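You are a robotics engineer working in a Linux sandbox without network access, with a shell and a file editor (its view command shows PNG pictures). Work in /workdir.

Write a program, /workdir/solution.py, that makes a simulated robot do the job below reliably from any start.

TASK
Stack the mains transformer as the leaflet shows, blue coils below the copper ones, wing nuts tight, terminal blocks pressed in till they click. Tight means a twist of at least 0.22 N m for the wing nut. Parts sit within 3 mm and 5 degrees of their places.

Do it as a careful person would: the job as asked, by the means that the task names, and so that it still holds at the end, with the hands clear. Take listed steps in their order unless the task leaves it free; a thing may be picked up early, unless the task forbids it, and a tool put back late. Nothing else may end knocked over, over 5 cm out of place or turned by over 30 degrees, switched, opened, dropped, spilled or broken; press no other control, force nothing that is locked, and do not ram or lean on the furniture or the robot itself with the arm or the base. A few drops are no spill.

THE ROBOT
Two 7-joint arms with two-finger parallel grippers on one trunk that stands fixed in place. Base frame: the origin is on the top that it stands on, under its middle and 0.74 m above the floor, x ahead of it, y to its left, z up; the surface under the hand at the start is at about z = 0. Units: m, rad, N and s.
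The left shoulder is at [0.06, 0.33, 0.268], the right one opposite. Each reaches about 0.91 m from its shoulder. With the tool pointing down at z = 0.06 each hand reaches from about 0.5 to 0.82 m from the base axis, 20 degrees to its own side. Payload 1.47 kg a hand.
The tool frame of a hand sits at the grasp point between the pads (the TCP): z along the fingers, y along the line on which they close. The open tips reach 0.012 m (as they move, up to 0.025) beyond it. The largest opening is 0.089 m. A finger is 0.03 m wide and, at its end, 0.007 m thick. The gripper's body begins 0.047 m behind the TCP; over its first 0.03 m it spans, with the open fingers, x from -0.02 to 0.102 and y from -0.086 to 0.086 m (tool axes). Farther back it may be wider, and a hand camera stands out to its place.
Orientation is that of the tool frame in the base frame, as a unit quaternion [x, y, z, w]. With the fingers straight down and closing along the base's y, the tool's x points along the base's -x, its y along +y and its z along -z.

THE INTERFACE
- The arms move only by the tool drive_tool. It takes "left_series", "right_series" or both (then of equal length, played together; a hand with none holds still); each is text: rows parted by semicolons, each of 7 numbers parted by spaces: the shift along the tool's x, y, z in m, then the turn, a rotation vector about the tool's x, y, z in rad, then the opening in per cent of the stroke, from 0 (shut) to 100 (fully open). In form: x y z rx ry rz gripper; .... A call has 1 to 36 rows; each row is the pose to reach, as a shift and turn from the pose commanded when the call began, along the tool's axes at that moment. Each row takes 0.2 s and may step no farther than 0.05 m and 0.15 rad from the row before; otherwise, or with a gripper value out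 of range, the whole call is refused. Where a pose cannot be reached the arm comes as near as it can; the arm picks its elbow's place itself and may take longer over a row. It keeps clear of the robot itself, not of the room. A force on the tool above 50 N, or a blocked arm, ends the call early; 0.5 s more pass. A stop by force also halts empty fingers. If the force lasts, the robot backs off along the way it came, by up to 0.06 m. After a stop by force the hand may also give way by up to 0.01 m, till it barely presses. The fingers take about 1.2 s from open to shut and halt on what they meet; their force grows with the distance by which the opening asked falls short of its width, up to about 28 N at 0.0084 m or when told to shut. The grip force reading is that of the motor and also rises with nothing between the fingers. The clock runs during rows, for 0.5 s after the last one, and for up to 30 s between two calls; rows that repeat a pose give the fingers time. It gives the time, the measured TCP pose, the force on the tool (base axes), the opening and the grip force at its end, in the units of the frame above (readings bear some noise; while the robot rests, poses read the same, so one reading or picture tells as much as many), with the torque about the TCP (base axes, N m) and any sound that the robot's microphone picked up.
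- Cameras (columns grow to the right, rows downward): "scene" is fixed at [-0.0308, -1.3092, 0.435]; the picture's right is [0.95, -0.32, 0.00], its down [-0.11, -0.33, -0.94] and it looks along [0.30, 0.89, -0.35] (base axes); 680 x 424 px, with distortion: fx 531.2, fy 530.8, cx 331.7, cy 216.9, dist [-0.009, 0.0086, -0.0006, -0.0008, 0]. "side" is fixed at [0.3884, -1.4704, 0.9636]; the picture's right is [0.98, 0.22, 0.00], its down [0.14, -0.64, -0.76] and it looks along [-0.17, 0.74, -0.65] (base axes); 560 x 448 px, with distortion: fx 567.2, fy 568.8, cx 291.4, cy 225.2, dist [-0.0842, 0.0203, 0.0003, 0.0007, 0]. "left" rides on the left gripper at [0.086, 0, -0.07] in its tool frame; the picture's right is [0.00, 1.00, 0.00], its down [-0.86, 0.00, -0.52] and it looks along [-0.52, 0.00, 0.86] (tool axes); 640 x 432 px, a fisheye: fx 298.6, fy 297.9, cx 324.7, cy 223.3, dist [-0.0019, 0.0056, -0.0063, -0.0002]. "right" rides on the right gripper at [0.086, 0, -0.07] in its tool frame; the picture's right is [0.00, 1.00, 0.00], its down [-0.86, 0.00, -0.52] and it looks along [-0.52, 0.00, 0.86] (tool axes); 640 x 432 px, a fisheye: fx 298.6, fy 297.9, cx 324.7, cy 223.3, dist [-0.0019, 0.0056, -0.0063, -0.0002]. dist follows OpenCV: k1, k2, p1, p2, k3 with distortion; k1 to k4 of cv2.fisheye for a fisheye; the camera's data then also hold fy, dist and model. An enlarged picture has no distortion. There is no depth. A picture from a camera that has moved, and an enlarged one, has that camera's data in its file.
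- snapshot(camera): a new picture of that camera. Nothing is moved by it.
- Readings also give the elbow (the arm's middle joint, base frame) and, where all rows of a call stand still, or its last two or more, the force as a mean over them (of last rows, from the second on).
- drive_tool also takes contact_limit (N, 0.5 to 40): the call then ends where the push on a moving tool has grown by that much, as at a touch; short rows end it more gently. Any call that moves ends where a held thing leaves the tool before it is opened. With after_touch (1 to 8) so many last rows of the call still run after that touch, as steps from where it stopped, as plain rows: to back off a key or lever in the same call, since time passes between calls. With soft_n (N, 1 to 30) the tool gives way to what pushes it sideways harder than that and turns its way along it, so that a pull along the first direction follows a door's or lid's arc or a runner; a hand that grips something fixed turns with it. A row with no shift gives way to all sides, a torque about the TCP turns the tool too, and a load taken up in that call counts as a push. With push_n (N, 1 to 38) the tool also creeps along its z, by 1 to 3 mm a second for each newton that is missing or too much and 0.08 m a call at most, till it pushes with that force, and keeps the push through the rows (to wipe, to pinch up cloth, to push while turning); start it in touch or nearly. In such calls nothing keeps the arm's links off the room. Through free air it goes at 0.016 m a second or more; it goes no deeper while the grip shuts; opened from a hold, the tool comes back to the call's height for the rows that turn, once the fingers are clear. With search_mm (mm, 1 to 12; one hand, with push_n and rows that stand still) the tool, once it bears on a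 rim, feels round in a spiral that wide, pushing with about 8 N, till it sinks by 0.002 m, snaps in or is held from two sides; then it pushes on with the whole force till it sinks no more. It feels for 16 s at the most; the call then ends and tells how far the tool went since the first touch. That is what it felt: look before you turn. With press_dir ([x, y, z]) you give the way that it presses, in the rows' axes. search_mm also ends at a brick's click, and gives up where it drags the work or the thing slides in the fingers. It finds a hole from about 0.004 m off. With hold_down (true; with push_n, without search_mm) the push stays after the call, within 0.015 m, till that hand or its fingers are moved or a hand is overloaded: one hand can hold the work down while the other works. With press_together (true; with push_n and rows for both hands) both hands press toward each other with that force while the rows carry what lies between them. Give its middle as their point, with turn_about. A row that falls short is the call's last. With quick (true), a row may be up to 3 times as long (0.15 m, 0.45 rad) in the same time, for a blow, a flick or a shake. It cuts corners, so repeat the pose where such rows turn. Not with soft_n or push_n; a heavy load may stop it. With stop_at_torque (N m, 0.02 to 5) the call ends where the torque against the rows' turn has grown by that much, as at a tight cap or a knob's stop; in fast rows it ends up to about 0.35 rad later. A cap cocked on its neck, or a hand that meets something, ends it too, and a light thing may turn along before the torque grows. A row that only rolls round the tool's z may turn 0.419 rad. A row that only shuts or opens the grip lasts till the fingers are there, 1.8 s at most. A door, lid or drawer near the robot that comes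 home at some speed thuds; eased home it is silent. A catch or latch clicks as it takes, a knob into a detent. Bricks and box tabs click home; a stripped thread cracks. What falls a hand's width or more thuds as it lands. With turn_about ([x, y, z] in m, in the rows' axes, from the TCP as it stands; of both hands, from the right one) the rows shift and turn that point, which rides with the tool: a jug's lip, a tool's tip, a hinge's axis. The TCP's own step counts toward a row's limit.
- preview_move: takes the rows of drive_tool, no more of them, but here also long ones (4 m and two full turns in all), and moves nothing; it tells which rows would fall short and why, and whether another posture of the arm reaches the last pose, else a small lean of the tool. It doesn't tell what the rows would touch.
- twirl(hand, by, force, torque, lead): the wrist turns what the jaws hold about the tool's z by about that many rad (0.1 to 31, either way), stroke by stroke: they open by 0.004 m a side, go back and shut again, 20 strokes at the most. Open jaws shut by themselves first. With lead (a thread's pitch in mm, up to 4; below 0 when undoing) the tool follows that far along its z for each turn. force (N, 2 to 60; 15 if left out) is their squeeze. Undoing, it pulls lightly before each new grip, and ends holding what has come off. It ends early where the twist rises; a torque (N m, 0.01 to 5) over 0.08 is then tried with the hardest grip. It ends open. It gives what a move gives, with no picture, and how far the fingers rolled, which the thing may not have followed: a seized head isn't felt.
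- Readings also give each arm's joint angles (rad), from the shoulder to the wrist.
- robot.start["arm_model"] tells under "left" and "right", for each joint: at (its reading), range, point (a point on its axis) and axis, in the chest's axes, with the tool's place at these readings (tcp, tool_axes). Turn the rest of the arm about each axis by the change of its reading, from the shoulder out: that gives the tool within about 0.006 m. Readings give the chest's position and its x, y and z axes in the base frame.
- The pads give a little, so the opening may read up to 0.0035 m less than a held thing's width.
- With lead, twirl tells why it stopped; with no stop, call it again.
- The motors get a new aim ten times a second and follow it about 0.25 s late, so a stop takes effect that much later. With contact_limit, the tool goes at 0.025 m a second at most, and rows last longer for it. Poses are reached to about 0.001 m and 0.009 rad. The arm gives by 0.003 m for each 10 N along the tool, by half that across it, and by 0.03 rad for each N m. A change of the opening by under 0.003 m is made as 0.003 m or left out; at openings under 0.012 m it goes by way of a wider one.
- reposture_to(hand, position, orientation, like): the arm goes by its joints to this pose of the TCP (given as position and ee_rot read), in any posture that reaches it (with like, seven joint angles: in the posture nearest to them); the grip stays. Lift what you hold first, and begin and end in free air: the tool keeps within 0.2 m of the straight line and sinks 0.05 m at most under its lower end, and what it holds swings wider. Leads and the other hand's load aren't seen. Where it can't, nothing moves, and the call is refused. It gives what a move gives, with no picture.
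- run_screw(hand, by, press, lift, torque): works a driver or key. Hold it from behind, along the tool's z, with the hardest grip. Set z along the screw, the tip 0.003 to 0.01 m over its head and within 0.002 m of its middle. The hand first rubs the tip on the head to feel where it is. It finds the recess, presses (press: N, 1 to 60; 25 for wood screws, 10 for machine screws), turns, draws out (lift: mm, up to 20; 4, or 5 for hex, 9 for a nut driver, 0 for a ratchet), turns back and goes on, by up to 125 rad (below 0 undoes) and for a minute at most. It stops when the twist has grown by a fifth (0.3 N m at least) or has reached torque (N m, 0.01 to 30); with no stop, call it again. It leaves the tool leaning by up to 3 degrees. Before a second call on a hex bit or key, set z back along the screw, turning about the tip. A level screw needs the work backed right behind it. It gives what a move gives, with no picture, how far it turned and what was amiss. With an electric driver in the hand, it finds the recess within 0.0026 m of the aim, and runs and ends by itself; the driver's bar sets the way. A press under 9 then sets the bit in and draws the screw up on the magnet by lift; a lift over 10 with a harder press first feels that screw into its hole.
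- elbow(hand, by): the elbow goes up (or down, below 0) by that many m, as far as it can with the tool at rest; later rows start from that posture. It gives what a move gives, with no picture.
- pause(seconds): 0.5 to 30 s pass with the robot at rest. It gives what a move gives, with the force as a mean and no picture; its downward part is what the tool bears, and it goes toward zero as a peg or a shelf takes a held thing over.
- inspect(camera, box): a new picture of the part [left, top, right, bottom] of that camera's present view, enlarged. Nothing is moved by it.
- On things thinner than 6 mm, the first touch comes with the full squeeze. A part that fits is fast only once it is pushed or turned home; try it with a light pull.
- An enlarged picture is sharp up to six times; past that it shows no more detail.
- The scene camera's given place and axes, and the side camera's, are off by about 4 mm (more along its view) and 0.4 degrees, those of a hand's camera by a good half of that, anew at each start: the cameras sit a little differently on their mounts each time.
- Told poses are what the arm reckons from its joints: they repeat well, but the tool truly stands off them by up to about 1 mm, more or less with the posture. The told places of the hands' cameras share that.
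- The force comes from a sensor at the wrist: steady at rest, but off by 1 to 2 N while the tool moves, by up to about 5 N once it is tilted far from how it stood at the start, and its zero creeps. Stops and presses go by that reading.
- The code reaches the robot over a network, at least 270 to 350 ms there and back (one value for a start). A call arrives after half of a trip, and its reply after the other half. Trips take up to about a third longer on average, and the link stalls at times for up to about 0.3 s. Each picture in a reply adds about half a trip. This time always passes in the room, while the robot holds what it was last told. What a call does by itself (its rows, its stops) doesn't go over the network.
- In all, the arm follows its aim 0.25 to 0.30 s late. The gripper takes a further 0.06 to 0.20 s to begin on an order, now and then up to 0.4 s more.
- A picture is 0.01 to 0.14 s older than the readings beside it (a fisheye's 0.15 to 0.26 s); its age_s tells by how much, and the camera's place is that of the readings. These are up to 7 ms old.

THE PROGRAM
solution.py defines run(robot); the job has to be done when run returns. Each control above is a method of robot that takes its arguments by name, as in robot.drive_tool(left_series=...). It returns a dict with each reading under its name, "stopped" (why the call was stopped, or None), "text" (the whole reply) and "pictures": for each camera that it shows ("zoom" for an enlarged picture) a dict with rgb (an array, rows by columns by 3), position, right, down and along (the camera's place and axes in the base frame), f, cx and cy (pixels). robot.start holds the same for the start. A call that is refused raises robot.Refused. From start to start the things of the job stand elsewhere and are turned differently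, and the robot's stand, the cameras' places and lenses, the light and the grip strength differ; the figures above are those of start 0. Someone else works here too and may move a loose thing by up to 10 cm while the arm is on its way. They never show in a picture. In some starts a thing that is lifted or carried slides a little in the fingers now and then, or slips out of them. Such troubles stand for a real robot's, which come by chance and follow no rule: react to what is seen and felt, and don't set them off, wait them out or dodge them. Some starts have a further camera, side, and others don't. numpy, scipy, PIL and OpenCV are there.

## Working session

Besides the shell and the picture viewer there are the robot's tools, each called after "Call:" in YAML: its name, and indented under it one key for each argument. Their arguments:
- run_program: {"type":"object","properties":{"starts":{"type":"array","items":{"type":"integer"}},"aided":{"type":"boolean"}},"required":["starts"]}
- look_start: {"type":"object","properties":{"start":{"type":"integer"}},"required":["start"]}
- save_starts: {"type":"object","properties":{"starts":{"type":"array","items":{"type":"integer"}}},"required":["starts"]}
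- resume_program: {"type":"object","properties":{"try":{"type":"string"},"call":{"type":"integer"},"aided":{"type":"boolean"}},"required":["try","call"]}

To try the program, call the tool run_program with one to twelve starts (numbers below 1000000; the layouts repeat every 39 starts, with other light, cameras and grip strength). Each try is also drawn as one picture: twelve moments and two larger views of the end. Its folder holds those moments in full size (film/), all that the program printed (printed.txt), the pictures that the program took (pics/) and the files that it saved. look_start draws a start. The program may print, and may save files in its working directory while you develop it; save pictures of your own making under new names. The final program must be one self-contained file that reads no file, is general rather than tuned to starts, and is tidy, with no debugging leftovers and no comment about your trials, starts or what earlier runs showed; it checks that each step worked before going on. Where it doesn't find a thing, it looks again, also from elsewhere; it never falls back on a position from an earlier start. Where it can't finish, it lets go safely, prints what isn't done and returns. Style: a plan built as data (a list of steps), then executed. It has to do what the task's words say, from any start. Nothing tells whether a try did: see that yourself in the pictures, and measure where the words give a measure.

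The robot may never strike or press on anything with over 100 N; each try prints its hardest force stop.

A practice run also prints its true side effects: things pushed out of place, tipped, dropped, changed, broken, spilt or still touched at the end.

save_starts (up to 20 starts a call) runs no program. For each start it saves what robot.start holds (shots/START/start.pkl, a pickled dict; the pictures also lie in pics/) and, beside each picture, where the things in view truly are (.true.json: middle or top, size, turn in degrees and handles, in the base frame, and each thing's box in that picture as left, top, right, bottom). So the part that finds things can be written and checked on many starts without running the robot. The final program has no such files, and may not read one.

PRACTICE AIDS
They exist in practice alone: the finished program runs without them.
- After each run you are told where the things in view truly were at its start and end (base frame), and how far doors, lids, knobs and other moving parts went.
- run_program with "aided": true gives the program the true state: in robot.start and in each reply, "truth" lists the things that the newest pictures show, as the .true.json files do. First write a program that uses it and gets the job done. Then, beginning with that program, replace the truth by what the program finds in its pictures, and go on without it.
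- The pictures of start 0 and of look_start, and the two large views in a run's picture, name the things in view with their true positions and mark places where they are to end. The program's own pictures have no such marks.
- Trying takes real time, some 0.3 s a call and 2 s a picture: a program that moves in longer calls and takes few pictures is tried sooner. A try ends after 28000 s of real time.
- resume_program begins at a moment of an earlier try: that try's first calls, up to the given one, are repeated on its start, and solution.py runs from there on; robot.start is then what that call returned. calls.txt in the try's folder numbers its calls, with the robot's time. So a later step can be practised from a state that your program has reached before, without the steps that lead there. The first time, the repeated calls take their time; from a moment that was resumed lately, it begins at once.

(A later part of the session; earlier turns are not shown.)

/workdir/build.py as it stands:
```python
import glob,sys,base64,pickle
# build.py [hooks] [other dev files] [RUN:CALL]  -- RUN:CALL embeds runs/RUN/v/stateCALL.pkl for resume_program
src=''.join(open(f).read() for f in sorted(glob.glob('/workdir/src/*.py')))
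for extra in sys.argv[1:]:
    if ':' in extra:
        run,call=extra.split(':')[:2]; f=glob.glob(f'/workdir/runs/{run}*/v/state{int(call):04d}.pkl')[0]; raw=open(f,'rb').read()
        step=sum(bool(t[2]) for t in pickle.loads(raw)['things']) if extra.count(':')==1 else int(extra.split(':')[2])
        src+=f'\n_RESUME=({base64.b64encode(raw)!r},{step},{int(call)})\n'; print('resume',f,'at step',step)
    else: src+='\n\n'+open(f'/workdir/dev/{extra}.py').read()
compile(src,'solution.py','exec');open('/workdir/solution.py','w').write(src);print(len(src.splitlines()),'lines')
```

```bash
cd /workdir && cat dev/hooks.py dev/few.py dev/lg.sh dev/ld.sh dev/off.py; ls dev; nproc
```

```text
# ---- dev hooks
import time as _time, pickle as _pickle, traceback as _tb, os as _os
_LOG=open('log.txt','w'); _T0=_time.time(); _ST={'calls':0,'clock':0,'n':0,'truth':None}
np.set_printoptions(suppress=True,precision=2,linewidth=200)
_os.makedirs('v',exist_ok=True)
def log(*a):
    _LOG.write('[%d %.0f %.0fs] '%(_ST['calls'],_ST['clock'],_time.time()-_T0)+' '.join(str(x) for x in a)+'\n');_LOG.flush()
def _d(T):
    return '(%.1f %.1f %.1f y%.1f t%.1f)'%(*(T[:3,3]*1e3),math.degrees(math.atan2(T[1,0],T[0,0])),math.degrees(math.acos(min(1,np.abs(T[2,:3]).max()))))
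def _tool(T):
    return '(%.1f %.1f %.1f h%.0f l%.0f)'%(*(T[:3,3]*1e3),math.degrees(math.atan2(T[0,1],-T[1,1])),math.degrees(lean_of(T)))
class _Robot:
    def __init__(s,r): s._r=r; s.start=r.start; s.Refused=r.Refused
    def __getattr__(s,n):
        f=getattr(s._r,n)
        def g(**k):
            _ST['calls']+=1
            try: r=f(**k)
            except s._r.Refused as e:
                log('REFUSED',n,e);raise
            _ST['clock']=r.get('clock',_ST['clock'])
            if 'truth' in r and r['truth']: _ST['truth']=r['truth']
            if n=='preview_move':
                if 'fall short' in r['text']: log('  preview:',r['text'][:40]+' ... '+r['text'][-170:].replace('\n',' '))
            elif n not in('inspect','snapshot'):
                h=k.get('hand') or ('left' if 'left_series' in k else 'right')
                T=make_pose(Rotation.from_quat(r[h+'_ee_rot']).as_matrix(),r[h+'_position'])
                opt={a:b for a,b in k.items() if 'series' not in a and a not in('like','orientation','position')}
                rows=k[h+'_series'].count(';')+1 if h+'_series' in k else ''
                ex={a:b for a,b in r.items() if a not in s.start and 'joints allow' not in a and a!='truth' and 'mean force' not in a and not a.startswith('stopped')}
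                log('   .',n[:5],h[0],rows,opt or '',_tool(T),'op %.1f'%(r[h+'_opening']*1e3),'g%.0f'%r[h+'_gripper_force'],'F',r[h+'_ft_force'],'Tz',r[h+'_wrist_torque'][2],'Q'+','.join('%.1f'%q for q in r[h+'_joint angles'])+' e%.0f'%(r[h+'_elbow'][2]*100),(r['stopped'] or '').replace('the force on the tool changed by as much as was asked; the commanded pose now lies on the row','contact').replace(' hand)',')')[:110],ex or '')
            return r
        return g
def _wrap(cls,name,before=None,after=None):
    f=getattr(cls,name,None)
    if f is None: return
    def g(*a,**k):
        c=before(*a,**k) if before else None
        try: r=f(*a,**k)
        except Trouble as e:
            if not hasattr(e,'seen'): e.seen=1; log('TROUBLE in',name,':',e)
            raise
        if after: after(r,c,*a,**k)
        return r
    setattr(cls,name,g)
def _draw(pic,thing,pose,others):
    im=(255*(pic.image/255)**.8).astype(np.uint8).copy()
    e=pic.visible_edges(thing.shape,pose,others)
    for u in pic.project(to_world(pose,e[:,:3])): cv2.circle(im,(int(u[0]*16),int(u[1]*16)),20,(255,0,255),-1,cv2.LINE_AA,4)
    return im
def _keep(pic):
    ok,jpg=cv2.imencode('.jpg',pic.data['rgb'],[1,95])
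    return dict({k:v for k,v in pic.data.items() if k!='rgb'},jpg=jpg,tool=pic.tool,opening=pic.opening,mount=pic.hand.mount_error,in_hand=pic.hand.in_hand)
def _measured(r,c,w,thing,pictures,*a,**k):
    _ST['n']+=1;n=_ST['n'];others=w.bench.besides(thing)
    D=thing.pose[:3,3]-c[:3,3]
    log('  measure#%d'%n,thing.kind,r,'s%.2f'%thing.score,_d(thing.pose),'moved',D*1e3,'%.1fdeg'%math.degrees(angle_between(c,thing.pose)))
    _pickle.dump(dict(kind=thing.kind,before=c,after=thing.pose,args=a,kw=k,pics=[_keep(p) for p in pictures],others=[(t.kind,t.pose) for t in others],load=[i for i,t in enumerate(others) if t is pictures[0].hand.load]),open('v/%03d.pkl'%n,'wb'))
_wrap(Worker,'measure',lambda w,t,*a,**k:t.pose,_measured)
_wrap(Worker,'measure_load',lambda w,h:h.gripped,lambda r,c,w,h:log('  LOAD',h.load.kind,'held' if h.gripped is c else 'SLID',(h.in_hand-c)[:3,3]*1e3,np.degrees(to_twist(h.in_hand@inverse(c))[3:])))
_wrap(Planner,'first_leg',lambda *a:_time.time(),lambda r,c,p,t,s:log('LEG',t.kind,_d(t.pose),r.hand.name,'w%.0f'%(r.grip.width*1e3),_tool(t.pose@r.grip.tool),'->',_tool(r.seat.place@r.grip.tool),'last' if r.last else 'stop','%.1fs'%(_time.time()-c)))
_wrap(Worker,'calibrate',lambda w,h:h.calibrated,lambda r,c,w,h:c or log('CALIBRATED',h.name,h.calibrated,to_twist(h.mount_error)*1e3))
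_wrap(Bench,'find',None,lambda r,c,b,kind,*a,**k:log('FIND',kind,['%s %.2f'%(_d(t.pose),t.score) for t in r]))
for _n in('take','put','travel','swing','align','fit','straighten','seek','plug','screw','let_go','deliver','measure_holder','withdraw','tighten','measure_nut'):
    _wrap(Worker,_n,lambda *a,_n=_n,**k:log(' >',_n) if _n in('put','straighten','seek','plug','screw','withdraw','tighten') else None)
_W={}
_wrap(Worker,'__init__',None,lambda r,c,w,*a:_W.update(w=w))
def _save_state(*a,**k):
    w=_W['w'];b=w.bench
    _pickle.dump(dict(things=[(t.kind,t.pose,(b.fitted[t].pose,b.fitted[t].holder.kind) if t in b.fitted else False,{k:v for k,v in vars(t).items() if k not in('kind','pose')}) for t in b.things],area=b.area,room=b.room.pose,mount={n:(h.mount_error,h.calibrated) for n,h in w.hands.items()},parked=[h.name for h in w.parked],start={k:v for k,v in w.robot.start.items() if k in('arm_model','chest axes','chest position')},hands={n:(h.aim,h.asked) for n,h in w.hands.items()}),open('v/state%04d.pkl'%_ST['calls'],'wb'))
_wrap(Planner,'first_leg',_save_state)
def _restore(w,blob):
    import base64
    st=_pickle.loads(base64.b64decode(blob));b=w.bench;b.things=[]
    for k,p,f,x in st['things']:
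        t=Thing(k,p);vars(t).update(x);b.things.append(t)
        if f:b.fitted[t]=f
    for t,f in b.fitted.items(): b.fitted[t]=Seat(shift(z=t.level),b.things[1]) if f is True else Seat(f[0],b.of_kind(f[1])[0])
    b.area=st['area'];b.room.pose=st['room']
    for n,(m,c) in st['mount'].items(): w.hands[n].mount_error,w.hands[n].calibrated=m,c
    w.parked={w.hands[n] for n in st['parked']}
    for n,(a,o) in st.get('hands',{}).items(): w.hands[n].aim,w.hands[n].asked=a,o
_run=run
_RESUME=None
def run(robot):
    robot=_Robot(robot)
    if _RESUME:
        import base64
        blob,step,call=_RESUME; st=_pickle.loads(base64.b64decode(blob)); _ST['calls']=call
        print('resumed with',sorted(k for k in robot.start if 'left' not in k and 'right' not in k),list(robot.start['pictures']))
        robot.start=dict(robot.start); 
        for k,v in st.get('start',{}).items(): robot.start.setdefault(k,v)
        robot.start['pictures']=dict(robot.start.get('pictures') or {})
        for n in('left','right'):
            if n not in robot.start['pictures']: robot.start['pictures'][n]=robot.snapshot(camera=n)['pictures'][n]
        PLAN[:]=[('restore',lambda w:_restore(w,blob))]+PLAN[1+step+(step>16):]
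    try: _run(robot)
    except Exception:
        log(_tb.format_exc());print(_tb.format_exc()[-300:])
    _save_state();log('END')
LEGS_A_PART=6
#!/bin/bash
# lg.sh RUN [startS]: log without drive lines and failed alternatives
grep -h -v -E '\] +\. |nut False s0.[0-5]' /workdir/runs/$(printf %03d $1)_${2:-*}/log.txt | cut -c1-150
#!/bin/bash
# ld.sh RUN FROM TO [startS]: all log lines of calls FROM..TO, shortened
awk -v a=$2 -v b=$3 '{c=substr($1,2)+0} c>=a && c<=b' /workdir/runs/$(printf %03d $1)_${4:-*}/log.txt | grep -v 'nut False s0.[0-5]' | sed -E 's/^\[([0-9]+) [0-9]+ [0-9]+s\] +/\1 /; s/ Q[-0-9.,]+ e[0-9]+/'"${Q:+&}"'/; s/stopped in row/stop/; s/: contact.*//; s/contact_limit/cl/; s/drive //' | cut -c1-${W:-150}
import sys,pickle,time;sys.path+=['/workdir','/workdir/dev']
import glob
src=''.join(open(f).read() for f in sorted(glob.glob('/workdir/src/*.py')))
exec(compile(src,'/workdir/all.py','exec')); open('/workdir/all.py','w').write(src)
from mont import mont
np.set_printoptions(suppress=True,precision=2,linewidth=200)
class FH:
    mount_error=np.eye(4);load=None
def load(f,hand=None):
    h=hand or FH();out=[]
    for d in pickle.load(open(f,'rb')):
        h.pose=make_pose(d['R'],d['p']);h.opening=d['opening']
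        if 'mount' in d: h.mount_error=d['mount']
        p=Picture(d,h);p.tag=d['tag'];out.append(p)
    return out
def draw(pic,things,others=(),k=1,gam=.8,crop=None):
    im=cv2.resize((255*(pic.image/255)**gam).astype(np.uint8),None,fx=k,fy=k,interpolation=cv2.INTER_CUBIC)
    for t in things:
        e=pic.visible_edges(t.shape,t.pose,[o for o in others if o is not t])
        for u in (pic.project(to_world(t.pose,e[:,:3]))+.5)*k-.5: cv2.circle(im,(int(u[0]*16),int(u[1]*16)),16,(255,0,255),-1,cv2.LINE_AA,4)
    return im
NAMES={'transformer core':'core','iron yoke':'yoke','clamp bar':'bar','fibre spacer':'spacer','primary coil':'blue coil','secondary coil':'copper coil','stud sleeve':'sleeve','steel washer':'washer','wing nut':'nut'}
def desc(T): return '%.1f %.1f %.1f yaw %.1f'%(*(T[:3,3]*1e3),math.degrees(math.atan2(T[1,0],T[0,0])))
import json
from PIL import Image
MOUNT=make_pose(np.stack([[0,1,0],[-0.8572,0,-0.515],[-0.515,0,0.8572]],1),(0.086,0,-0.07))
def runpic(d,n,hand=None,opening=0.0887,mount=None):
    f=glob.glob(f'/workdir/runs/{d}/pics/{n:03d}_*.json')[0];j=json.load(open(f));j['rgb']=np.array(Image.open(f[:-4]+'png').convert('RGB'))
    h=hand or FH();h.opening=opening
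    R=Rotation.from_matrix(np.stack([j['right'],j['down'],j['along']],1)).as_matrix()
    h.pose=make_pose(R,j['position'])@inverse(MOUNT if mount is None else mount)
    return Picture(j,h)
def state(d,call=None):
    f=sorted(glob.glob(f'/workdir/runs/{d}/v/state*.pkl'))[0] if call is None else f'/workdir/runs/{d}/v/state{call:04d}.pkl'
    st=pickle.load(open(f,'rb'));return [Thing(k,p) for k,p,*_ in st['things']],st
bench0.pkl
bench13.pkl
bench3.pkl
bench4.pkl
bench6.pkl
bench7.pkl
bench8.pkl
bench9.pkl
cal1.npy
few.py
hooks.py
ld.sh
lg.sh
m1.py
meas.py
off.py
probe_lib.py
ps.py
rect.py
sub.py
t1.py
t10.py
t11.py
t12.py
t13.py
t2.py
t3.py
t4.py
t5.py
t6.py
t7.py
t8.py
t9.py
vl.sh
vm.py
x1.py
x2.py
x3.py
x4.py
x5.py
2
```

```bash
cd /workdir && python3 build.py hooks few
```

```text
1951 lines
```

Call:
run_program:
  starts: [0,2,3,4]

```text
start 0: the program ran to its end; ended at 492 s after 222 calls; force stops 0; side effects: none; picture: runs/034_start0/film.png
truly, at the start (base frame, m): transformer core middle [0.422, -0.393, 0.075], turned 94.0 degrees; iron yoke middle [0.138, -0.065, 0.012], turned -20.0 degrees; clamp bar middle [0.186, -0.334, 0.016], turned -110.0 degrees; fibre spacer middle [0.337, -0.035, 0.02], turned -117.0 degrees; primary coil middle [0.51, 0.037, 0.014], turned 101.0 degrees; fibre spacer middle [0.299, -0.11, 0.02], turned -117.0 degrees; secondary coil middle [0.374, -0.798, 0.014], turned 50.0 degrees; stud sleeve middle [0.297, -0.556, 0.057], turned -99.0 degrees; steel washer middle [0.168, -0.535, 0.02], turned -99.0 degrees; fibre spacer middle [0.412, -0.073, 0.02], turned -117.0 degrees; primary coil middle [0.083, -0.224, 0.014], turned -27.0 degrees; fibre spacer middle [0.374, -0.148, 0.02],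 turned -117.0 degrees; secondary coil middle [0.167, -0.792, 0.014], turned -158.0 degrees; stud sleeve middle [0.277, -0.675, 0.057], turned -99.0 degrees; steel washer middle [0.149, -0.653, 0.02], turned -99.0 degrees; wing nut middle [0.281, -0.266, 0.008], turned -124.0 degrees
truly, at the end (base frame, m): transformer core middle [0.422, -0.393, 0.075], turned 94.0 degrees; iron yoke middle [0.138, -0.065, 0.012], turned -20.0 degrees; clamp bar middle [0.186, -0.334, 0.016], turned -110.0 degrees; fibre spacer middle [0.337, -0.035, 0.02], turned -117.0 degrees; primary coil middle [0.51, 0.037, 0.014], turned 101.0 degrees; fibre spacer middle [0.424, -0.431, 0.037], turned 94.0 degrees; secondary coil middle [0.374, -0.798, 0.014], turned 50.0 degrees; stud sleeve middle [0.297, -0.556, 0.057], turned -99.0 degrees; steel washer middle [0.168, -0.535, 0.02], turned -99.0 degrees; fibre spacer middle [0.412, -0.073, 0.02], turned -117.0 degrees; primary coil middle [0.482, -0.252, 0.025], turned 27.0 degrees; fibre spacer middle [0.42, -0.355, 0.037], turned -86.0 degrees; secondary coil middle [0.167, -0.792, 0.014], turned -158.0 degrees; stud sleeve middle [0.277, -0.675, 0.057], turned -99.0 degrees; steel washer middle [0.149, -0.653, 0.02], turned -99.0 degrees; wing nut middle [0.281, -0.266, 0.008], turned -124.0 degrees
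the blue coil slipped from the fingers; looking for it
the blue coil is not where it was; looking for it
the blue coil is not where it was; looking for it
the blue coil is not where it was; looking for it
the blue coil is not where it was; looking for it
Stopped: the blue coil did not get to its place. Not done: blue coil, blue coil, spacer, spacer, copper coil, copper coil, yoke, sleeve, sleeve, bar, washer, washer, nut, nut, tightening the nuts, terminal, terminal.

start 2: the program ran to its end; ended at 965 s after 483 calls; force stops 0; side effects: none; picture: runs/034_start2/film.png
truly, at the start (base frame, m): transformer core middle [0.335, -0.024, 0.075], turned -91.0 degrees; iron yoke middle [0.183, 0.233, 0.012], turned 104.0 degrees; clamp bar middle [0.225, -0.063, 0.016], turned -109.0 degrees; fibre spacer middle [0.271, 0.226, 0.02], turned -91.0 degrees; primary coil middle [0.312, 0.361, 0.014], turned 99.0 degrees; fibre spacer middle [0.269, 0.142, 0.02], turned -91.0 degrees; secondary coil middle [0.57, -0.291, 0.014], turned -158.0 degrees; stud sleeve middle [0.39, -0.249, 0.057], turned -84.0 degrees; steel washer middle [0.261, -0.262, 0.02], turned -84.0 degrees; fibre spacer middle [0.355, 0.224, 0.02], turned -91.0 degrees; primary coil middle [0.45, 0.305, 0.014], turned 104.0 degrees; fibre spacer middle [0.353, 0.14, 0.02], turned -91.0 degrees; secondary coil middle [0.315, -0.472, 0.014], turned -47.0 degrees; stud sleeve middle [0.402, -0.369, 0.057], turned -84.0 degrees; steel washer middle [0.273, -0.382, 0.02], turned -84.0 degrees; wing nut middle [0.198, -0.213, 0.008], turned -20.0 degrees
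truly, at the end (base frame, m): transformer core middle [0.335, -0.024, 0.075], turned -91.0 degrees; iron yoke middle [0.335, -0.025, 0.116], turned -90.0 degrees; clamp bar middle [0.335, -0.024, 0.132], turned -91.0 degrees; fibre spacer middle [0.334, -0.062, 0.071], turned 89.0 degrees; primary coil middle [0.335, -0.063, 0.054], turned -1.0 degrees; fibre spacer middle [0.335, -0.063, 0.037], turned 90.0 degrees; secondary coil middle [0.336, 0.013, 0.088], turned -91.0 degrees; stud sleeve middle [0.336, 0.057, 0.081], turned -41.0 degrees; steel washer middle [0.336, 0.057, 0.137], turned -130.0 degrees; fibre spacer middle [0.336, 0.014, 0.071], turned -91.0 degrees; primary coil middle [0.336, 0.014, 0.054], turned 179.0 degrees; fibre spacer middle [0.336, 0.013, 0.037], turned -91.0 degrees; secondary coil middle [0.335, -0.062, 0.088], turned 89.0 degrees; stud sleeve middle [0.334, -0.106, 0.081], turned -23.0 degrees; steel washer middle [0.44, -0.085, 0.002], turned 8.0 degrees; wing nut middle [0.198, -0.213, 0.008], turned -20.0 degrees
the copper coil slipped from the fingers; looking for it
the washer stops short of its seat; trying again
the washer stops short of its seat; trying again
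Stopped: the washer stops short of its seat. Not done: washer, nut, nut, tightening the nuts, terminal, terminal.

start 3: the program ran to its end; ended at 1770 s after 894 calls; force stops 0; side effects: none; picture: runs/034_start3/film.png
truly, at the start (base frame, m): transformer core middle [0.333, -0.433, 0.075], turned 98.0 degrees; iron yoke middle [0.439, -0.544, 0.012], turned 86.0 degrees; clamp bar middle [0.209, -0.429, 0.016], turned -92.0 degrees; fibre spacer middle [0.204, -0.153, 0.02], turned -113.0 degrees; primary coil middle [0.305, -0.057, 0.014], turned 101.0 degrees; fibre spacer middle [0.171, -0.23, 0.02], turned -113.0 degrees; secondary coil middle [0.033, -0.74, 0.014], turned -154.0 degrees; stud sleeve middle [0.387, -0.651, 0.057], turned -86.0 degrees; steel washer middle [0.258, -0.659, 0.02], turned -86.0 degrees; fibre spacer middle [0.281, -0.186, 0.02], turned -113.0 degrees; primary coil middle [0.187, -0.041, 0.014], turned 84.0 degrees; fibre spacer middle [0.248, -0.264, 0.02], turned -113.0 degrees; secondary coil middle [0.087, -0.652, 0.014], turned -143.0 degrees; stud sleeve middle [0.395, -0.771, 0.057], turned -86.0 degrees; steel washer middle [0.265, -0.779, 0.02], turned -86.0 degrees; wing nut middle [0.241, -0.902, 0.008], turned 30.0 degrees
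truly, at the end (base frame, m): transformer core middle [0.333, -0.433, 0.075], turned 98.0 degrees; iron yoke middle [0.333, -0.434, 0.115], turned 98.0 degrees; clamp bar middle [0.333, -0.434, 0.131], turned -82.0 degrees; fibre spacer middle [0.338, -0.471, 0.071], turned 98.0 degrees; primary coil middle [0.328, -0.395, 0.054], turned -172.0 degrees; fibre spacer middle [0.328, -0.396, 0.071], turned -172.0 degrees; secondary coil middle [0.339, -0.471, 0.088], turned -172.0 degrees; stud sleeve middle [0.322, -0.353, 0.081], turned -49.0 degrees; steel washer middle [0.322, -0.353, 0.137], turned -93.0 degrees; fibre spacer middle [0.338, -0.471, 0.037], turned 98.0 degrees; primary coil middle [0.338, -0.471, 0.054], turned -82.0 degrees; fibre spacer middle [0.328, -0.395, 0.037], turned -82.0 degrees; secondary coil middle [0.328, -0.396, 0.088], turned -172.0 degrees; stud sleeve middle [0.344, -0.514, 0.081], turned -63.0 degrees; steel washer middle [0.344, -0.514, 0.137], turned -123.0 degrees; wing nut middle [0.344, -0.513, 0.149], turned 150.0 degrees
the right hand was stopped: stopped in row 35 (right hand): the arm was blocked (hand on something outside); the commanded pose is now the measured one; trying again
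the right hand was stopped: stopped in row 7 (right hand): the arm was blocked (hand on something outside); the commanded pose is now the measured one; trying again
a new grip is needed; trying again
the terminal is not seen in the fingers; trying again
the terminal's pegs did not find their holes; trying again
Stopped: the terminal does not fit onto the board. Not done: terminal.

start 4: the program ran to its end; ended at 387 s after 170 calls; force stops 0; side effects: none; picture: runs/034_start4/film.png
truly, at the start (base frame, m): transformer core middle [0.328, -0.074, 0.075], turned -80.0 degrees; iron yoke middle [0.419, -0.131, 0.012], turned 85.0 degrees; clamp bar middle [0.195, -0.048, 0.016], turned -94.0 degrees; fibre spacer middle [0.332, 0.166, 0.02], turned -88.0 degrees; primary coil middle [0.117, 0.164, 0.014], turned 4.0 degrees; fibre spacer middle [0.336, 0.082, 0.02], turned -88.0 degrees; secondary coil middle [0.112, -0.415, 0.014], turned -77.0 degrees; stud sleeve middle [0.403, -0.269, 0.057], turned -91.0 degrees; steel washer middle [0.274, -0.266, 0.02], turned -91.0 degrees; fibre spacer middle [0.416, 0.17, 0.02], turned -88.0 degrees; primary coil middle [0.482, 0.296, 0.014], turned -38.0 degrees; fibre spacer middle [0.42, 0.086, 0.02], turned -88.0 degrees; secondary coil middle [0.079, -0.228, 0.014], turned -83.0 degrees; stud sleeve middle [0.401, -0.389, 0.057], turned -91.0 degrees; steel washer middle [0.271, -0.386, 0.02], turned -91.0 degrees; wing nut middle [0.142, -0.177, 0.008], turned -85.0 degrees
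truly, at the end (base frame, m): transformer core middle [0.328, -0.074, 0.075], turned -80.0 degrees; iron yoke middle [0.419, -0.131, 0.012], turned 85.0 degrees; clamp bar middle [0.195, -0.048, 0.016], turned -94.0 degrees; fibre spacer middle [0.332, 0.166, 0.02], turned -88.0 degrees; primary coil middle [0.117, 0.164, 0.014], turned 4.0 degrees; fibre spacer middle [0.321, -0.037, 0.037], turned -80.0 degrees; secondary coil middle [0.112, -0.415, 0.014], turned -77.0 degrees; stud sleeve middle [0.403, -0.269, 0.057], turned -91.0 degrees; fibre spacer middle [0.416, 0.17, 0.02], turned -88.0 degrees; primary coil middle [0.482, 0.296, 0.014], turned -38.0 degrees; fibre spacer middle [0.335, -0.111, 0.037], turned -80.0 degrees; secondary coil middle [0.079, -0.228, 0.014], turned -83.0 degrees; stud sleeve middle [0.401, -0.389, 0.057], turned -91.0 degrees; steel washer middle [0.271, -0.386, 0.02], turned -91.0 degrees; wing nut middle [0.142, -0.177, 0.008], turned -85.0 degrees; wing nut middle [0.421, -0.486, 0.008], turned 20.0 degrees
the spacer slipped from the fingers; looking for it
Stopped: a spacer is nowhere to be seen. Not done: spacer, blue coil, blue coil, spacer, spacer, copper coil, copper coil, yoke, sleeve, sleeve, bar, washer, washer, nut, nut, tightening the nuts, terminal, terminal.
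```

```bash
cd /workdir; dev/lg.sh 34 start0 | tail -62
```

```text
[48 115 102s] FIND blue coil ['(509.7 36.3 14.0 y11.2 t0.0) 1.02', '(83.1 -222.9 14.0 y63.7 t0.0) 0.96']
[48 115 107s] FIND copper coil ['(373.5 -797.4 14.0 y50.1 t0.0) 1.11', '(167.2 -790.7 14.0 y21.5 t0.0) 1.02']
[48 115 110s] FIND sleeve ['(297.6 -555.9 57.0 y0.0 t0.0) 1.19', '(277.8 -674.4 57.0 y-0.0 t0.0) 1.17']
[48 115 114s] FIND washer ['(148.4 -651.7 19.5 y-0.0 t0.0) 0.90', '(168.4 -533.8 19.5 y-0.0 t0.0) 0.86']
[48 115 122s] FIND yoke ['(148.7 -62.5 12.0 y160.4 t0.0) 0.45']
[48 115 133s] FIND terminal ['(506.3 -733.8 9.0 y97.3 t0.0) 0.74', '(319.1 -391.5 9.0 y-72.2 t0.0) 0.71']
[48 115 148s] FIND nut ['(338.9 -627.9 8.0 y-34.4 t0.0) 0.85', '(281.5 -265.1 8.0 y-124.6 t0.0) 0.72']
[48 115 149s] LEG spacer (374.3 -147.7 20.0 y63.2 t0.0) right w50 (374.3 -147.7 40.6 h63 l-0) -> (420.0 -354.8 57.6 h94 l0) last 0.6s
[53 160 159s]   measure#1 spacer True s1.06 (373.9 -149.1 20.0 y63.0 t0.0) moved [-0.43 -1.45  0.01] 0.2deg
[64 179 169s]   measure#2 core True s0.89 (421.8 -393.3 -0.0 y94.1 t0.1) moved [-0.87 -0.57 -0.  ] 0.1deg
[65 179 170s]   measure#3 spacer True s1.06 (377.1 -386.9 179.9 y93.8 t0.3) moved [0.18 0.15 0.25] 0.2deg
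[65 179 170s]   LOAD spacer held [-0.01  0.19 -0.09] [ 0.03 -0.3  -0.05]
[68 183 172s]   measure#4 spacer True s1.04 (419.2 -354.4 111.1 y94.2 t0.2) moved [ 0.01  0.55 -0.22] 0.3deg
[68 183 172s]   LOAD spacer held [0.43 0.05 0.35] [ 0.13 -0.35 -0.05]
[69 183 174s]   measure#5 core True s0.89 (421.8 -393.3 -0.1 y94.0 t0.1) moved [-0.   -0.   -0.09] 0.1deg
[76 200 184s]   measure#6 spacer True s1.02 (419.5 -356.0 36.9 y94.2 t0.1) moved [ 0.4  -0.62  0.01] 0.1deg
[76 200 184s] LEG spacer (299.7 -109.8 20.0 y62.1 t0.0) right w50 (299.7 -109.8 40.6 h62 l-0) -> (424.5 -431.1 57.6 h-86 l0) last 0.3s
[79 205 187s]   measure#7 spacer True s1.05 (298.7 -111.0 20.0 y63.1 t0.0) moved [-0.98 -1.19  0.02] 0.9deg
[90 227 198s]   measure#8 core True s0.91 (421.8 -392.8 -0.3 y94.1 t0.0) moved [ 0.03  0.48 -0.28] 0.0deg
[91 227 199s]   measure#9 spacer True s0.84 (466.9 -399.6 179.7 y-86.2 t0.3) moved [-0.3  -1.13  0.03] 0.2deg
[91 227 199s]   LOAD spacer held [0.64 0.39 0.46] [ 0.   -0.45  0.05]
[94 231 202s]   measure#10 spacer True s1.00 (423.8 -431.0 112.1 y-85.8 t0.3) moved [-0.29 -1.19  0.06] 0.2deg
[94 231 202s]   LOAD spacer held [0.66 0.35 0.5 ] [ 0.01 -0.46  0.05]
[95 231 204s]   measure#11 core True s0.93 (421.7 -392.9 -0.1 y94.0 t0.0) moved [-0.03 -0.08 -0.13] 0.0deg
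[109 261 218s]   measure#12 spacer True s1.01 (423.9 -431.0 36.9 y-86.3 t0.0) moved [-0.54 -0.23  0.01] 0.4deg
[109 261 219s] LEG blue coil (83.1 -222.9 14.0 y63.7 t0.0) right w50 (85.3 -218.6 28.4 h64 l-30) -> (460.0 -207.9 28.4 h90 l-30) stop 1.5s
[112 272 223s]   measure#13 blue coil True s1.00 (83.0 -224.1 14.0 y63.4 t0.0) moved [-0.13 -1.13  0.05] 0.4deg
[117 286 227s]  > put
[120 292 230s]   measure#14 blue coil True s1.04 (459.9 -212.4 49.7 y89.8 t0.2) moved [-0.75  0.5   0.88] 0.2deg
[120 292 230s]   LOAD blue coil held [-0.44 -0.69 -0.63] [ 0.05 -0.29  0.01]
[123 295 232s]   measure#15 blue coil True s0.96 (460.1 -212.2 18.8 y89.8 t0.1) moved [0.14 0.6  0.14] 0.2deg
[123 295 232s]   LOAD blue coil held [ 0.06  0.14 -0.11] [ 0.05 -0.28  0.02]
[129 305 236s]   measure#16 blue coil True s1.03 (460.3 -212.5 14.0 y89.8 t0.0) moved [0.3  0.21 0.05] 0.2deg
[129 305 236s] LEG blue coil (460.3 -212.5 14.0 y89.8 t0.0) right w50 (460.3 -212.5 23.7 h90 l-0) -> (419.0 -355.0 63.5 h94 l-0) last 0.2s
[132 309 237s]   measure#17 blue coil True s0.99 (460.2 -212.6 14.1 y89.8 t0.0) moved [-0.07 -0.09  0.01] 0.0deg
[139 322 241s] TROUBLE in swing : the blue coil slipped from the fingers
[139 322 241s]  > seek
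[142 327 244s] FIND blue coil ['(478.8 -242.8 14.0 y26.2 t0.0) 0.45']
[142 327 244s] LEG blue coil (478.8 -242.8 14.0 y26.2 t0.0) right w50 (478.8 -242.8 23.6 h-64 l-0) -> (419.0 -355.0 63.5 h94 l-0) last 0.2s
[145 333 246s]   measure#18 blue coil False s0.15 (478.8 -242.8 14.0 y26.2 t0.0) moved [0. 0. 0.] 0.0deg
[145 333 246s] TROUBLE in take : the blue coil is not where it was
[145 333 246s]  > seek
[148 339 248s] FIND blue coil []
[167 376 263s] FIND blue coil ['(480.4 -250.1 14.0 y24.8 t0.0) 0.45']
[167 376 263s] LEG blue coil (480.4 -250.1 14.0 y24.8 t0.0) right w50 (480.4 -250.1 23.6 h-65 l-0) -> (419.0 -355.0 63.5 h94 l-0) last 0.2s
[170 383 265s]   measure#19 blue coil False s0.17 (480.4 -250.1 14.0 y24.8 t0.0) moved [0. 0. 0.] 0.0deg
[170 383 265s] TROUBLE in take : the blue coil is not where it was
[170 383 265s]  > seek
[173 389 268s] FIND blue coil []
[192 427 283s] FIND blue coil ['(480.8 -250.2 14.0 y25.8 t0.0) 0.45']
[192 427 284s] LEG blue coil (480.8 -250.2 14.0 y25.8 t0.0) right w50 (480.8 -250.2 23.6 h-64 l-0) -> (419.0 -355.0 63.5 h94 l-0) last 0.2s
[195 434 286s]   measure#20 blue coil False s0.17 (480.8 -250.2 14.0 y25.8 t0.0) moved [0. 0. 0.] 0.0deg
[195 434 286s] TROUBLE in take : the blue coil is not where it was
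[195 434 286s]  > seek
[198 440 289s] FIND blue coil []
[217 477 304s] FIND blue coil ['(480.2 -249.6 14.0 y24.2 t0.0) 0.45']
[217 477 304s] LEG blue coil (480.2 -249.6 14.0 y24.2 t0.0) right w50 (480.2 -249.6 23.6 h-66 l-0) -> (419.0 -355.0 63.5 h94 l-0) last 0.2s
[220 485 307s]   measure#21 blue coil False s0.20 (480.2 -249.6 14.0 y24.2 t0.0) moved [0. 0. 0.] 0.0deg
[220 485 307s] TROUBLE in take : the blue coil is not where it was
[220 485 307s] TROUBLE in fit : the blue coil did not get to its place
[220 485 307s]  > withdraw
[222 492 309s] END
```

View /workdir/runs/034_start0/film.png

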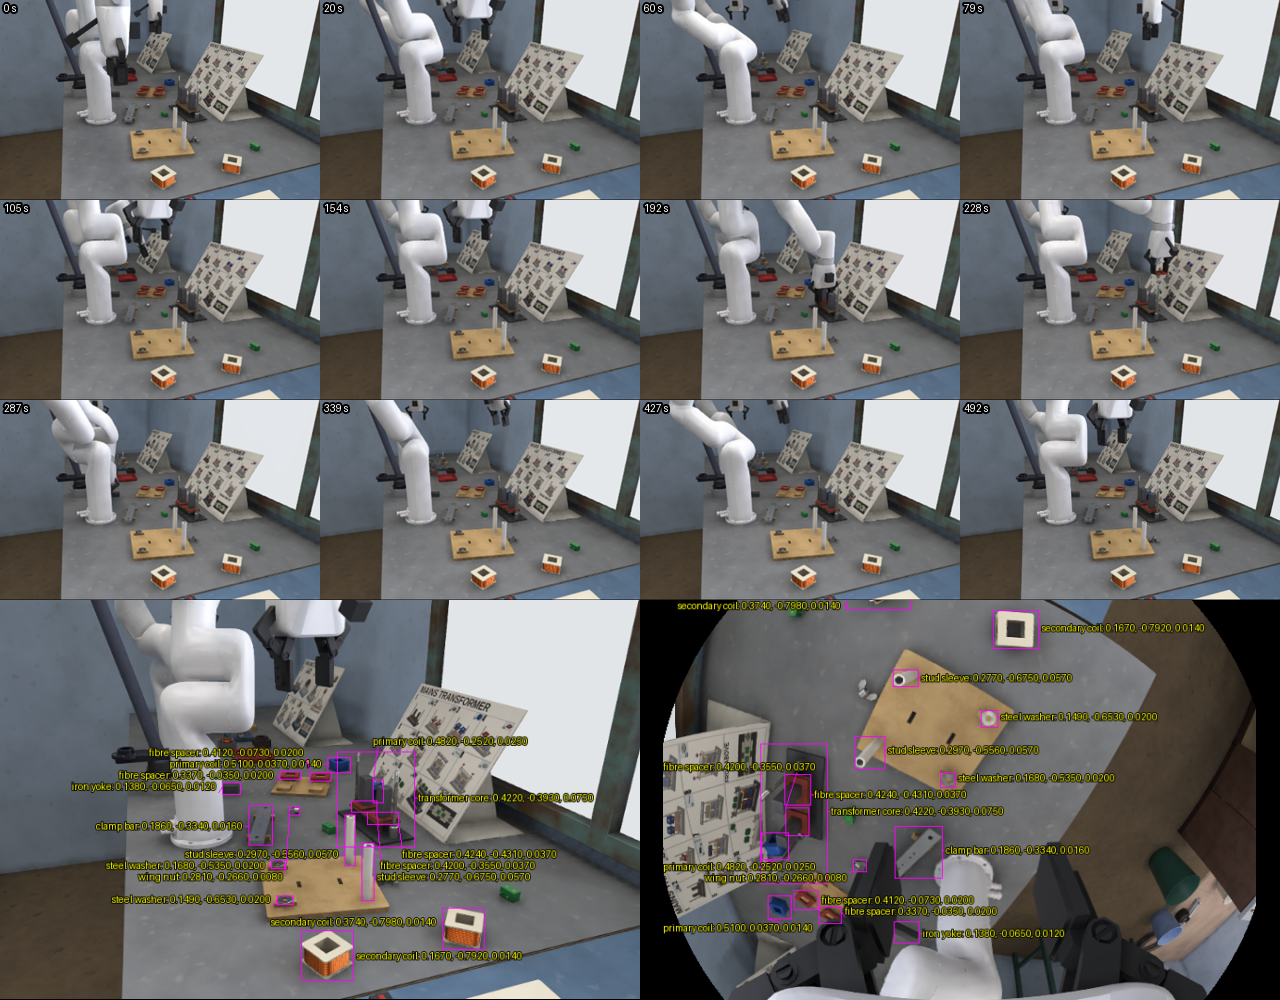

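```bash
cd /workdir && W=190 dev/ld.sh 34 133 139 start0; echo; dev/lg.sh 34 start4 | tail -22; echo; dev/lg.sh 34 start2 | grep -n -B3 -A12 slipped | head -50
```

```text
133 . r 2  (460.0 -213.0 68.6 h90 l0) op 62.5 g0 F [0.0, 0.2, 0.4] Tz 0.0  
134 . r 15 {'cl': 3} (459.8 -212.5 27.4 h90 l-0) op 62.5 g0 F [-0.1, 0.3, 0.3] Tz -0.01  
135 . r 5 {'cl': 2} (460.2 -212.5 24.1 h90 l-0) op 62.5 g0 F [0.0, 0.1, 0.4] Tz 0.0  
136 . r 2  (460.2 -212.2 23.2 h90 l-0) op 50.0 g27 F [0.1, 0.3, 0.4] Tz 0.01  
137 . r 2  (460.0 -212.8 63.7 h90 l0) op 50.0 g28 F [0.1, 0.2, -1.1] Tz 0.0  
139 . r 10  (472.4 -303.6 167.8 h92 l0) op 32.5 g1 F [0.3, 0.1, 0.4] Tz 0.0 stop 6 (right): the held thing left the tool; the commanded pose is now the measured one 
139 TROUBLE in swing : the blue coil slipped from the fingers
139 > seek

[96 241 207s]   measure#8 core True s0.81 (328.6 -73.6 -0.4 y100.0 t0.1) moved [ 0.35  0.24 -0.43] 0.2deg
[97 241 208s]   measure#9 spacer True s0.86 (373.9 -73.7 180.3 y10.1 t0.4) moved [ 0.24 -0.57  0.09] 0.3deg
[97 241 208s]   LOAD spacer held [ 0.33 -0.11  0.22] [-0.1  -0.05  0.16]
[99 245 209s] TROUBLE in swing : the spacer slipped from the fingers
[99 245 209s]  > seek
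[102 249 212s] FIND spacer []
[119 278 229s] FIND spacer []
[132 305 239s]   preview: right hand would fall short: row 24, 25  ... tched; short by 0.013 m and 0.052 rad; no clear posture reaches the last pose f
[133 305 240s]   preview: right hand would fall short: row 25 (row ... tched; short by 0.003 m and 0.052 rad; no clear posture reaches the last pose f
[134 305 240s]   preview: right hand would fall short: row 25 (row ... tched; short by 0.006 m and 0.035 rad; no clear posture reaches the last pose f
[135 305 241s]   preview: right hand would fall short: row 25 (row ... tched; short by 0.008 m and 0.017 rad; no clear posture reaches the last pose f
[135 305 241s]  > straighten
[139 313 244s]   preview: right hand would fall short: row 22, 23  ... etched; short by 0.017 m and 0.07 rad; no clear posture reaches the last pose f
[140 313 244s]   preview: right hand would fall short: row 23 (row ... etched; short by 0.01 m and 0.035 rad; no clear posture reaches the last pose f
[141 313 245s]   preview: right hand would fall short: row 13, 14, ... retched; short by 0.011 m and 0.0 rad; no clear posture reaches the last pose f
[142 313 246s]   preview: right hand would fall short: row 23 (row ... etched; short by 0.01 m and 0.017 rad; no clear posture reaches the last pose f
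[143 313 246s]   preview: right hand would fall short: row 23 (row ... tched; short by 0.012 m and 0.017 rad; no clear posture reaches the last pose f
[143 313 246s] TROUBLE in swing : the right arm finds no way there
[168 373 276s] FIND spacer []
[168 373 276s] TROUBLE in seek : a spacer is nowhere to be seen
[168 373 276s]  > withdraw
[170 387 279s] END

74-[217 474 322s]   measure#39 spacer True s1.04 (334.5 -61.9 70.9 y179.0 t0.1) moved [0.01 0.75 0.01] 0.3deg
75-[217 474 323s] LEG copper coil (570.3 -291.8 14.0 y21.9 t0.0) right w50 (570.3 -291.8 23.6 h22 l-0) -> (335.4 13.4 97.4 h89 l-0) last 0.2s
76-[220 482 325s]   measure#40 copper coil True s1.04 (570.0 -291.7 14.0 y22.1 t0.0) moved [-0.38  0.08  0.02] 0.2deg
77:[227 496 330s] TROUBLE in swing : the copper coil slipped from the fingers
78-[227 496 330s]  > seek
79-[230 499 333s] FIND copper coil ['(588.5 -274.8 14.0 y75.1 t0.0) 1.13']
80-[230 499 333s] LEG copper coil (588.5 -274.8 14.0 y75.1 t0.0) right w50 (588.5 -274.8 23.6 h-15 l0) -> (335.4 13.4 97.4 h89 l-0) last 0.2s
81-[233 505 336s]   measure#41 copper coil True s1.00 (588.1 -275.5 14.0 y75.0 t0.0) moved [-0.43 -0.69  0.02] 0.1deg
82-[244 527 346s]   measure#42 core True s0.89 (335.2 -25.0 0.1 y89.4 t0.1) moved [ 0.31 -0.28  0.07] 0.1deg
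83-[245 527 347s]   measure#43 copper coil True s1.03 (290.6 -16.3 180.1 y179.3 t0.1) moved [ 0.46 -0.25  0.07] 0.2deg
84-[245 527 347s]   LOAD copper coil held [-0.18  0.47 -0.13] [ 0.05 -0.1   0.13]
85-[248 531 349s]   measure#44 copper coil True s1.09 (334.7 13.5 122.6 y179.3 t0.3) moved [0.09 0.59 0.13] 0.2deg
86-[248 531 349s]   LOAD copper coil held [0.3  0.09 0.12] [ 0.01 -0.27  0.01]
87-[249 531 351s]   measure#45 core True s0.89 (335.1 -25.0 0.1 y89.4 t0.1) moved [-0.11 -0.02  0.09] 0.1deg
88-[257 548 361s]   measure#46 copper coil True s1.04 (336.0 12.9 88.1 y179.3 t0.1) moved [ 0.53 -0.2   0.02] 0.1deg
89-[257 548 361s] LEG copper coil (315.7 -471.5 14.0 y43.9 t0.0) right w50 (315.7 -471.5 23.6 h-46 l0) -> (334.7 -62.9 97.8 h89 l-0) last 0.2s
```

```bash
cd /workdir && W=190 dev/ld.sh 34 84 99 start4 | grep -v measure; echo; W=190 dev/ld.sh 34 221 227 start2; ls runs/034_start4/pics | tail -30 | tr '\n' ' '; ls runs/034_start4/film
```

```text
84 . l 29  (422.6 89.1 110.9 h-87 l-0) op 62.0 g0 F [0.5, 0.0, 0.1] Tz -0.01  
86 . l 2  (421.0 87.3 86.0 h-88 l0) op 62.0 g0 F [0.2, 0.2, 0.0] Tz 0.0  
87 . l 15 {'cl': 3} (420.6 86.6 44.6 h-88 l-0) op 62.0 g0 F [0.2, 0.0, -0.1] Tz 0.0  
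88 . l 5 {'cl': 2} (420.7 86.7 41.0 h-88 l-0) op 62.0 g0 F [0.2, 0.0, 0.0] Tz -0.01  
89 . l 2  (420.7 86.7 41.1 h-88 l-0) op 50.0 g28 F [0.2, 0.2, 0.2] Tz -0.01  
90 . l 2  (420.7 86.3 80.7 h-88 l-0) op 50.0 g28 F [0.2, 0.0, -0.2] Tz -0.01  
92 . l 13  (285.7 -89.1 201.7 h-80 l0) op 50.0 g28 F [0.1, 0.0, -0.2] Tz -0.01  
95 . l 6  (373.5 -73.0 201.3 h-80 l0) op 50.0 g28 F [0.0, 0.5, -0.1] Tz 0.0  
97 LOAD spacer held [ 0.33 -0.11  0.22] [-0.1  -0.05  0.16]
99 TROUBLE in swing : the spacer slipped from the fingers
99 > seek

221 . r 2  (569.3 -291.4 68.7 h22 l0) op 62.4 g0 F [-0.5, -0.2, 0.0] Tz -0.01  
222 . r 15 {'cl': 3} (569.4 -291.2 27.3 h22 l0) op 62.4 g0 F [-0.1, -0.2, -0.1] Tz 0.0  
223 . r 5 {'cl': 2} (569.9 -291.4 24.4 h22 l0) op 62.4 g0 F [-0.2, 0.0, -0.4] Tz 0.01  
224 . r 2  (570.1 -291.4 24.4 h22 l-0) op 50.2 g24 F [-0.2, 0.0, -0.3] Tz -0.02  
225 . r 2  (569.9 -291.7 63.6 h22 l0) op 50.2 g24 F [-0.4, -0.1, -1.9] Tz 0.0  
227 . r 18  (521.2 -267.7 148.7 h28 l0) op 18.5 g1 F [-0.2, 0.2, -0.2] Tz 0.0 stop 5 (right): the held thing left the tool; the commanded pose is now the measured one 
227 TROUBLE in swing : the copper coil slipped from the fingers
227 > seek
134_left.json 134_left.png 140_right.json 140_right.png 143_right.json 143_right.png 146_right.json 146_right.png 150_right.json 150_right.png 153_right.json 153_right.png 157_right.json 157_right.png 160_right.json 160_right.png 176_right.json 176_right.png 179_right.json 179_right.png 182_right.json 182_right.png 189_left.json 189_left.png 192_left.json 192_left.png 197_left.json 197_left.png 200_left.json 200_left.png 00_0s.png
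01_21s.png
02_43s.png
03_72s.png
04_89s.png
05_110s.png
06_169s.png
07_201s.png
08_242s.png
09_284s.png
10_339s.png
11_387s.png
```

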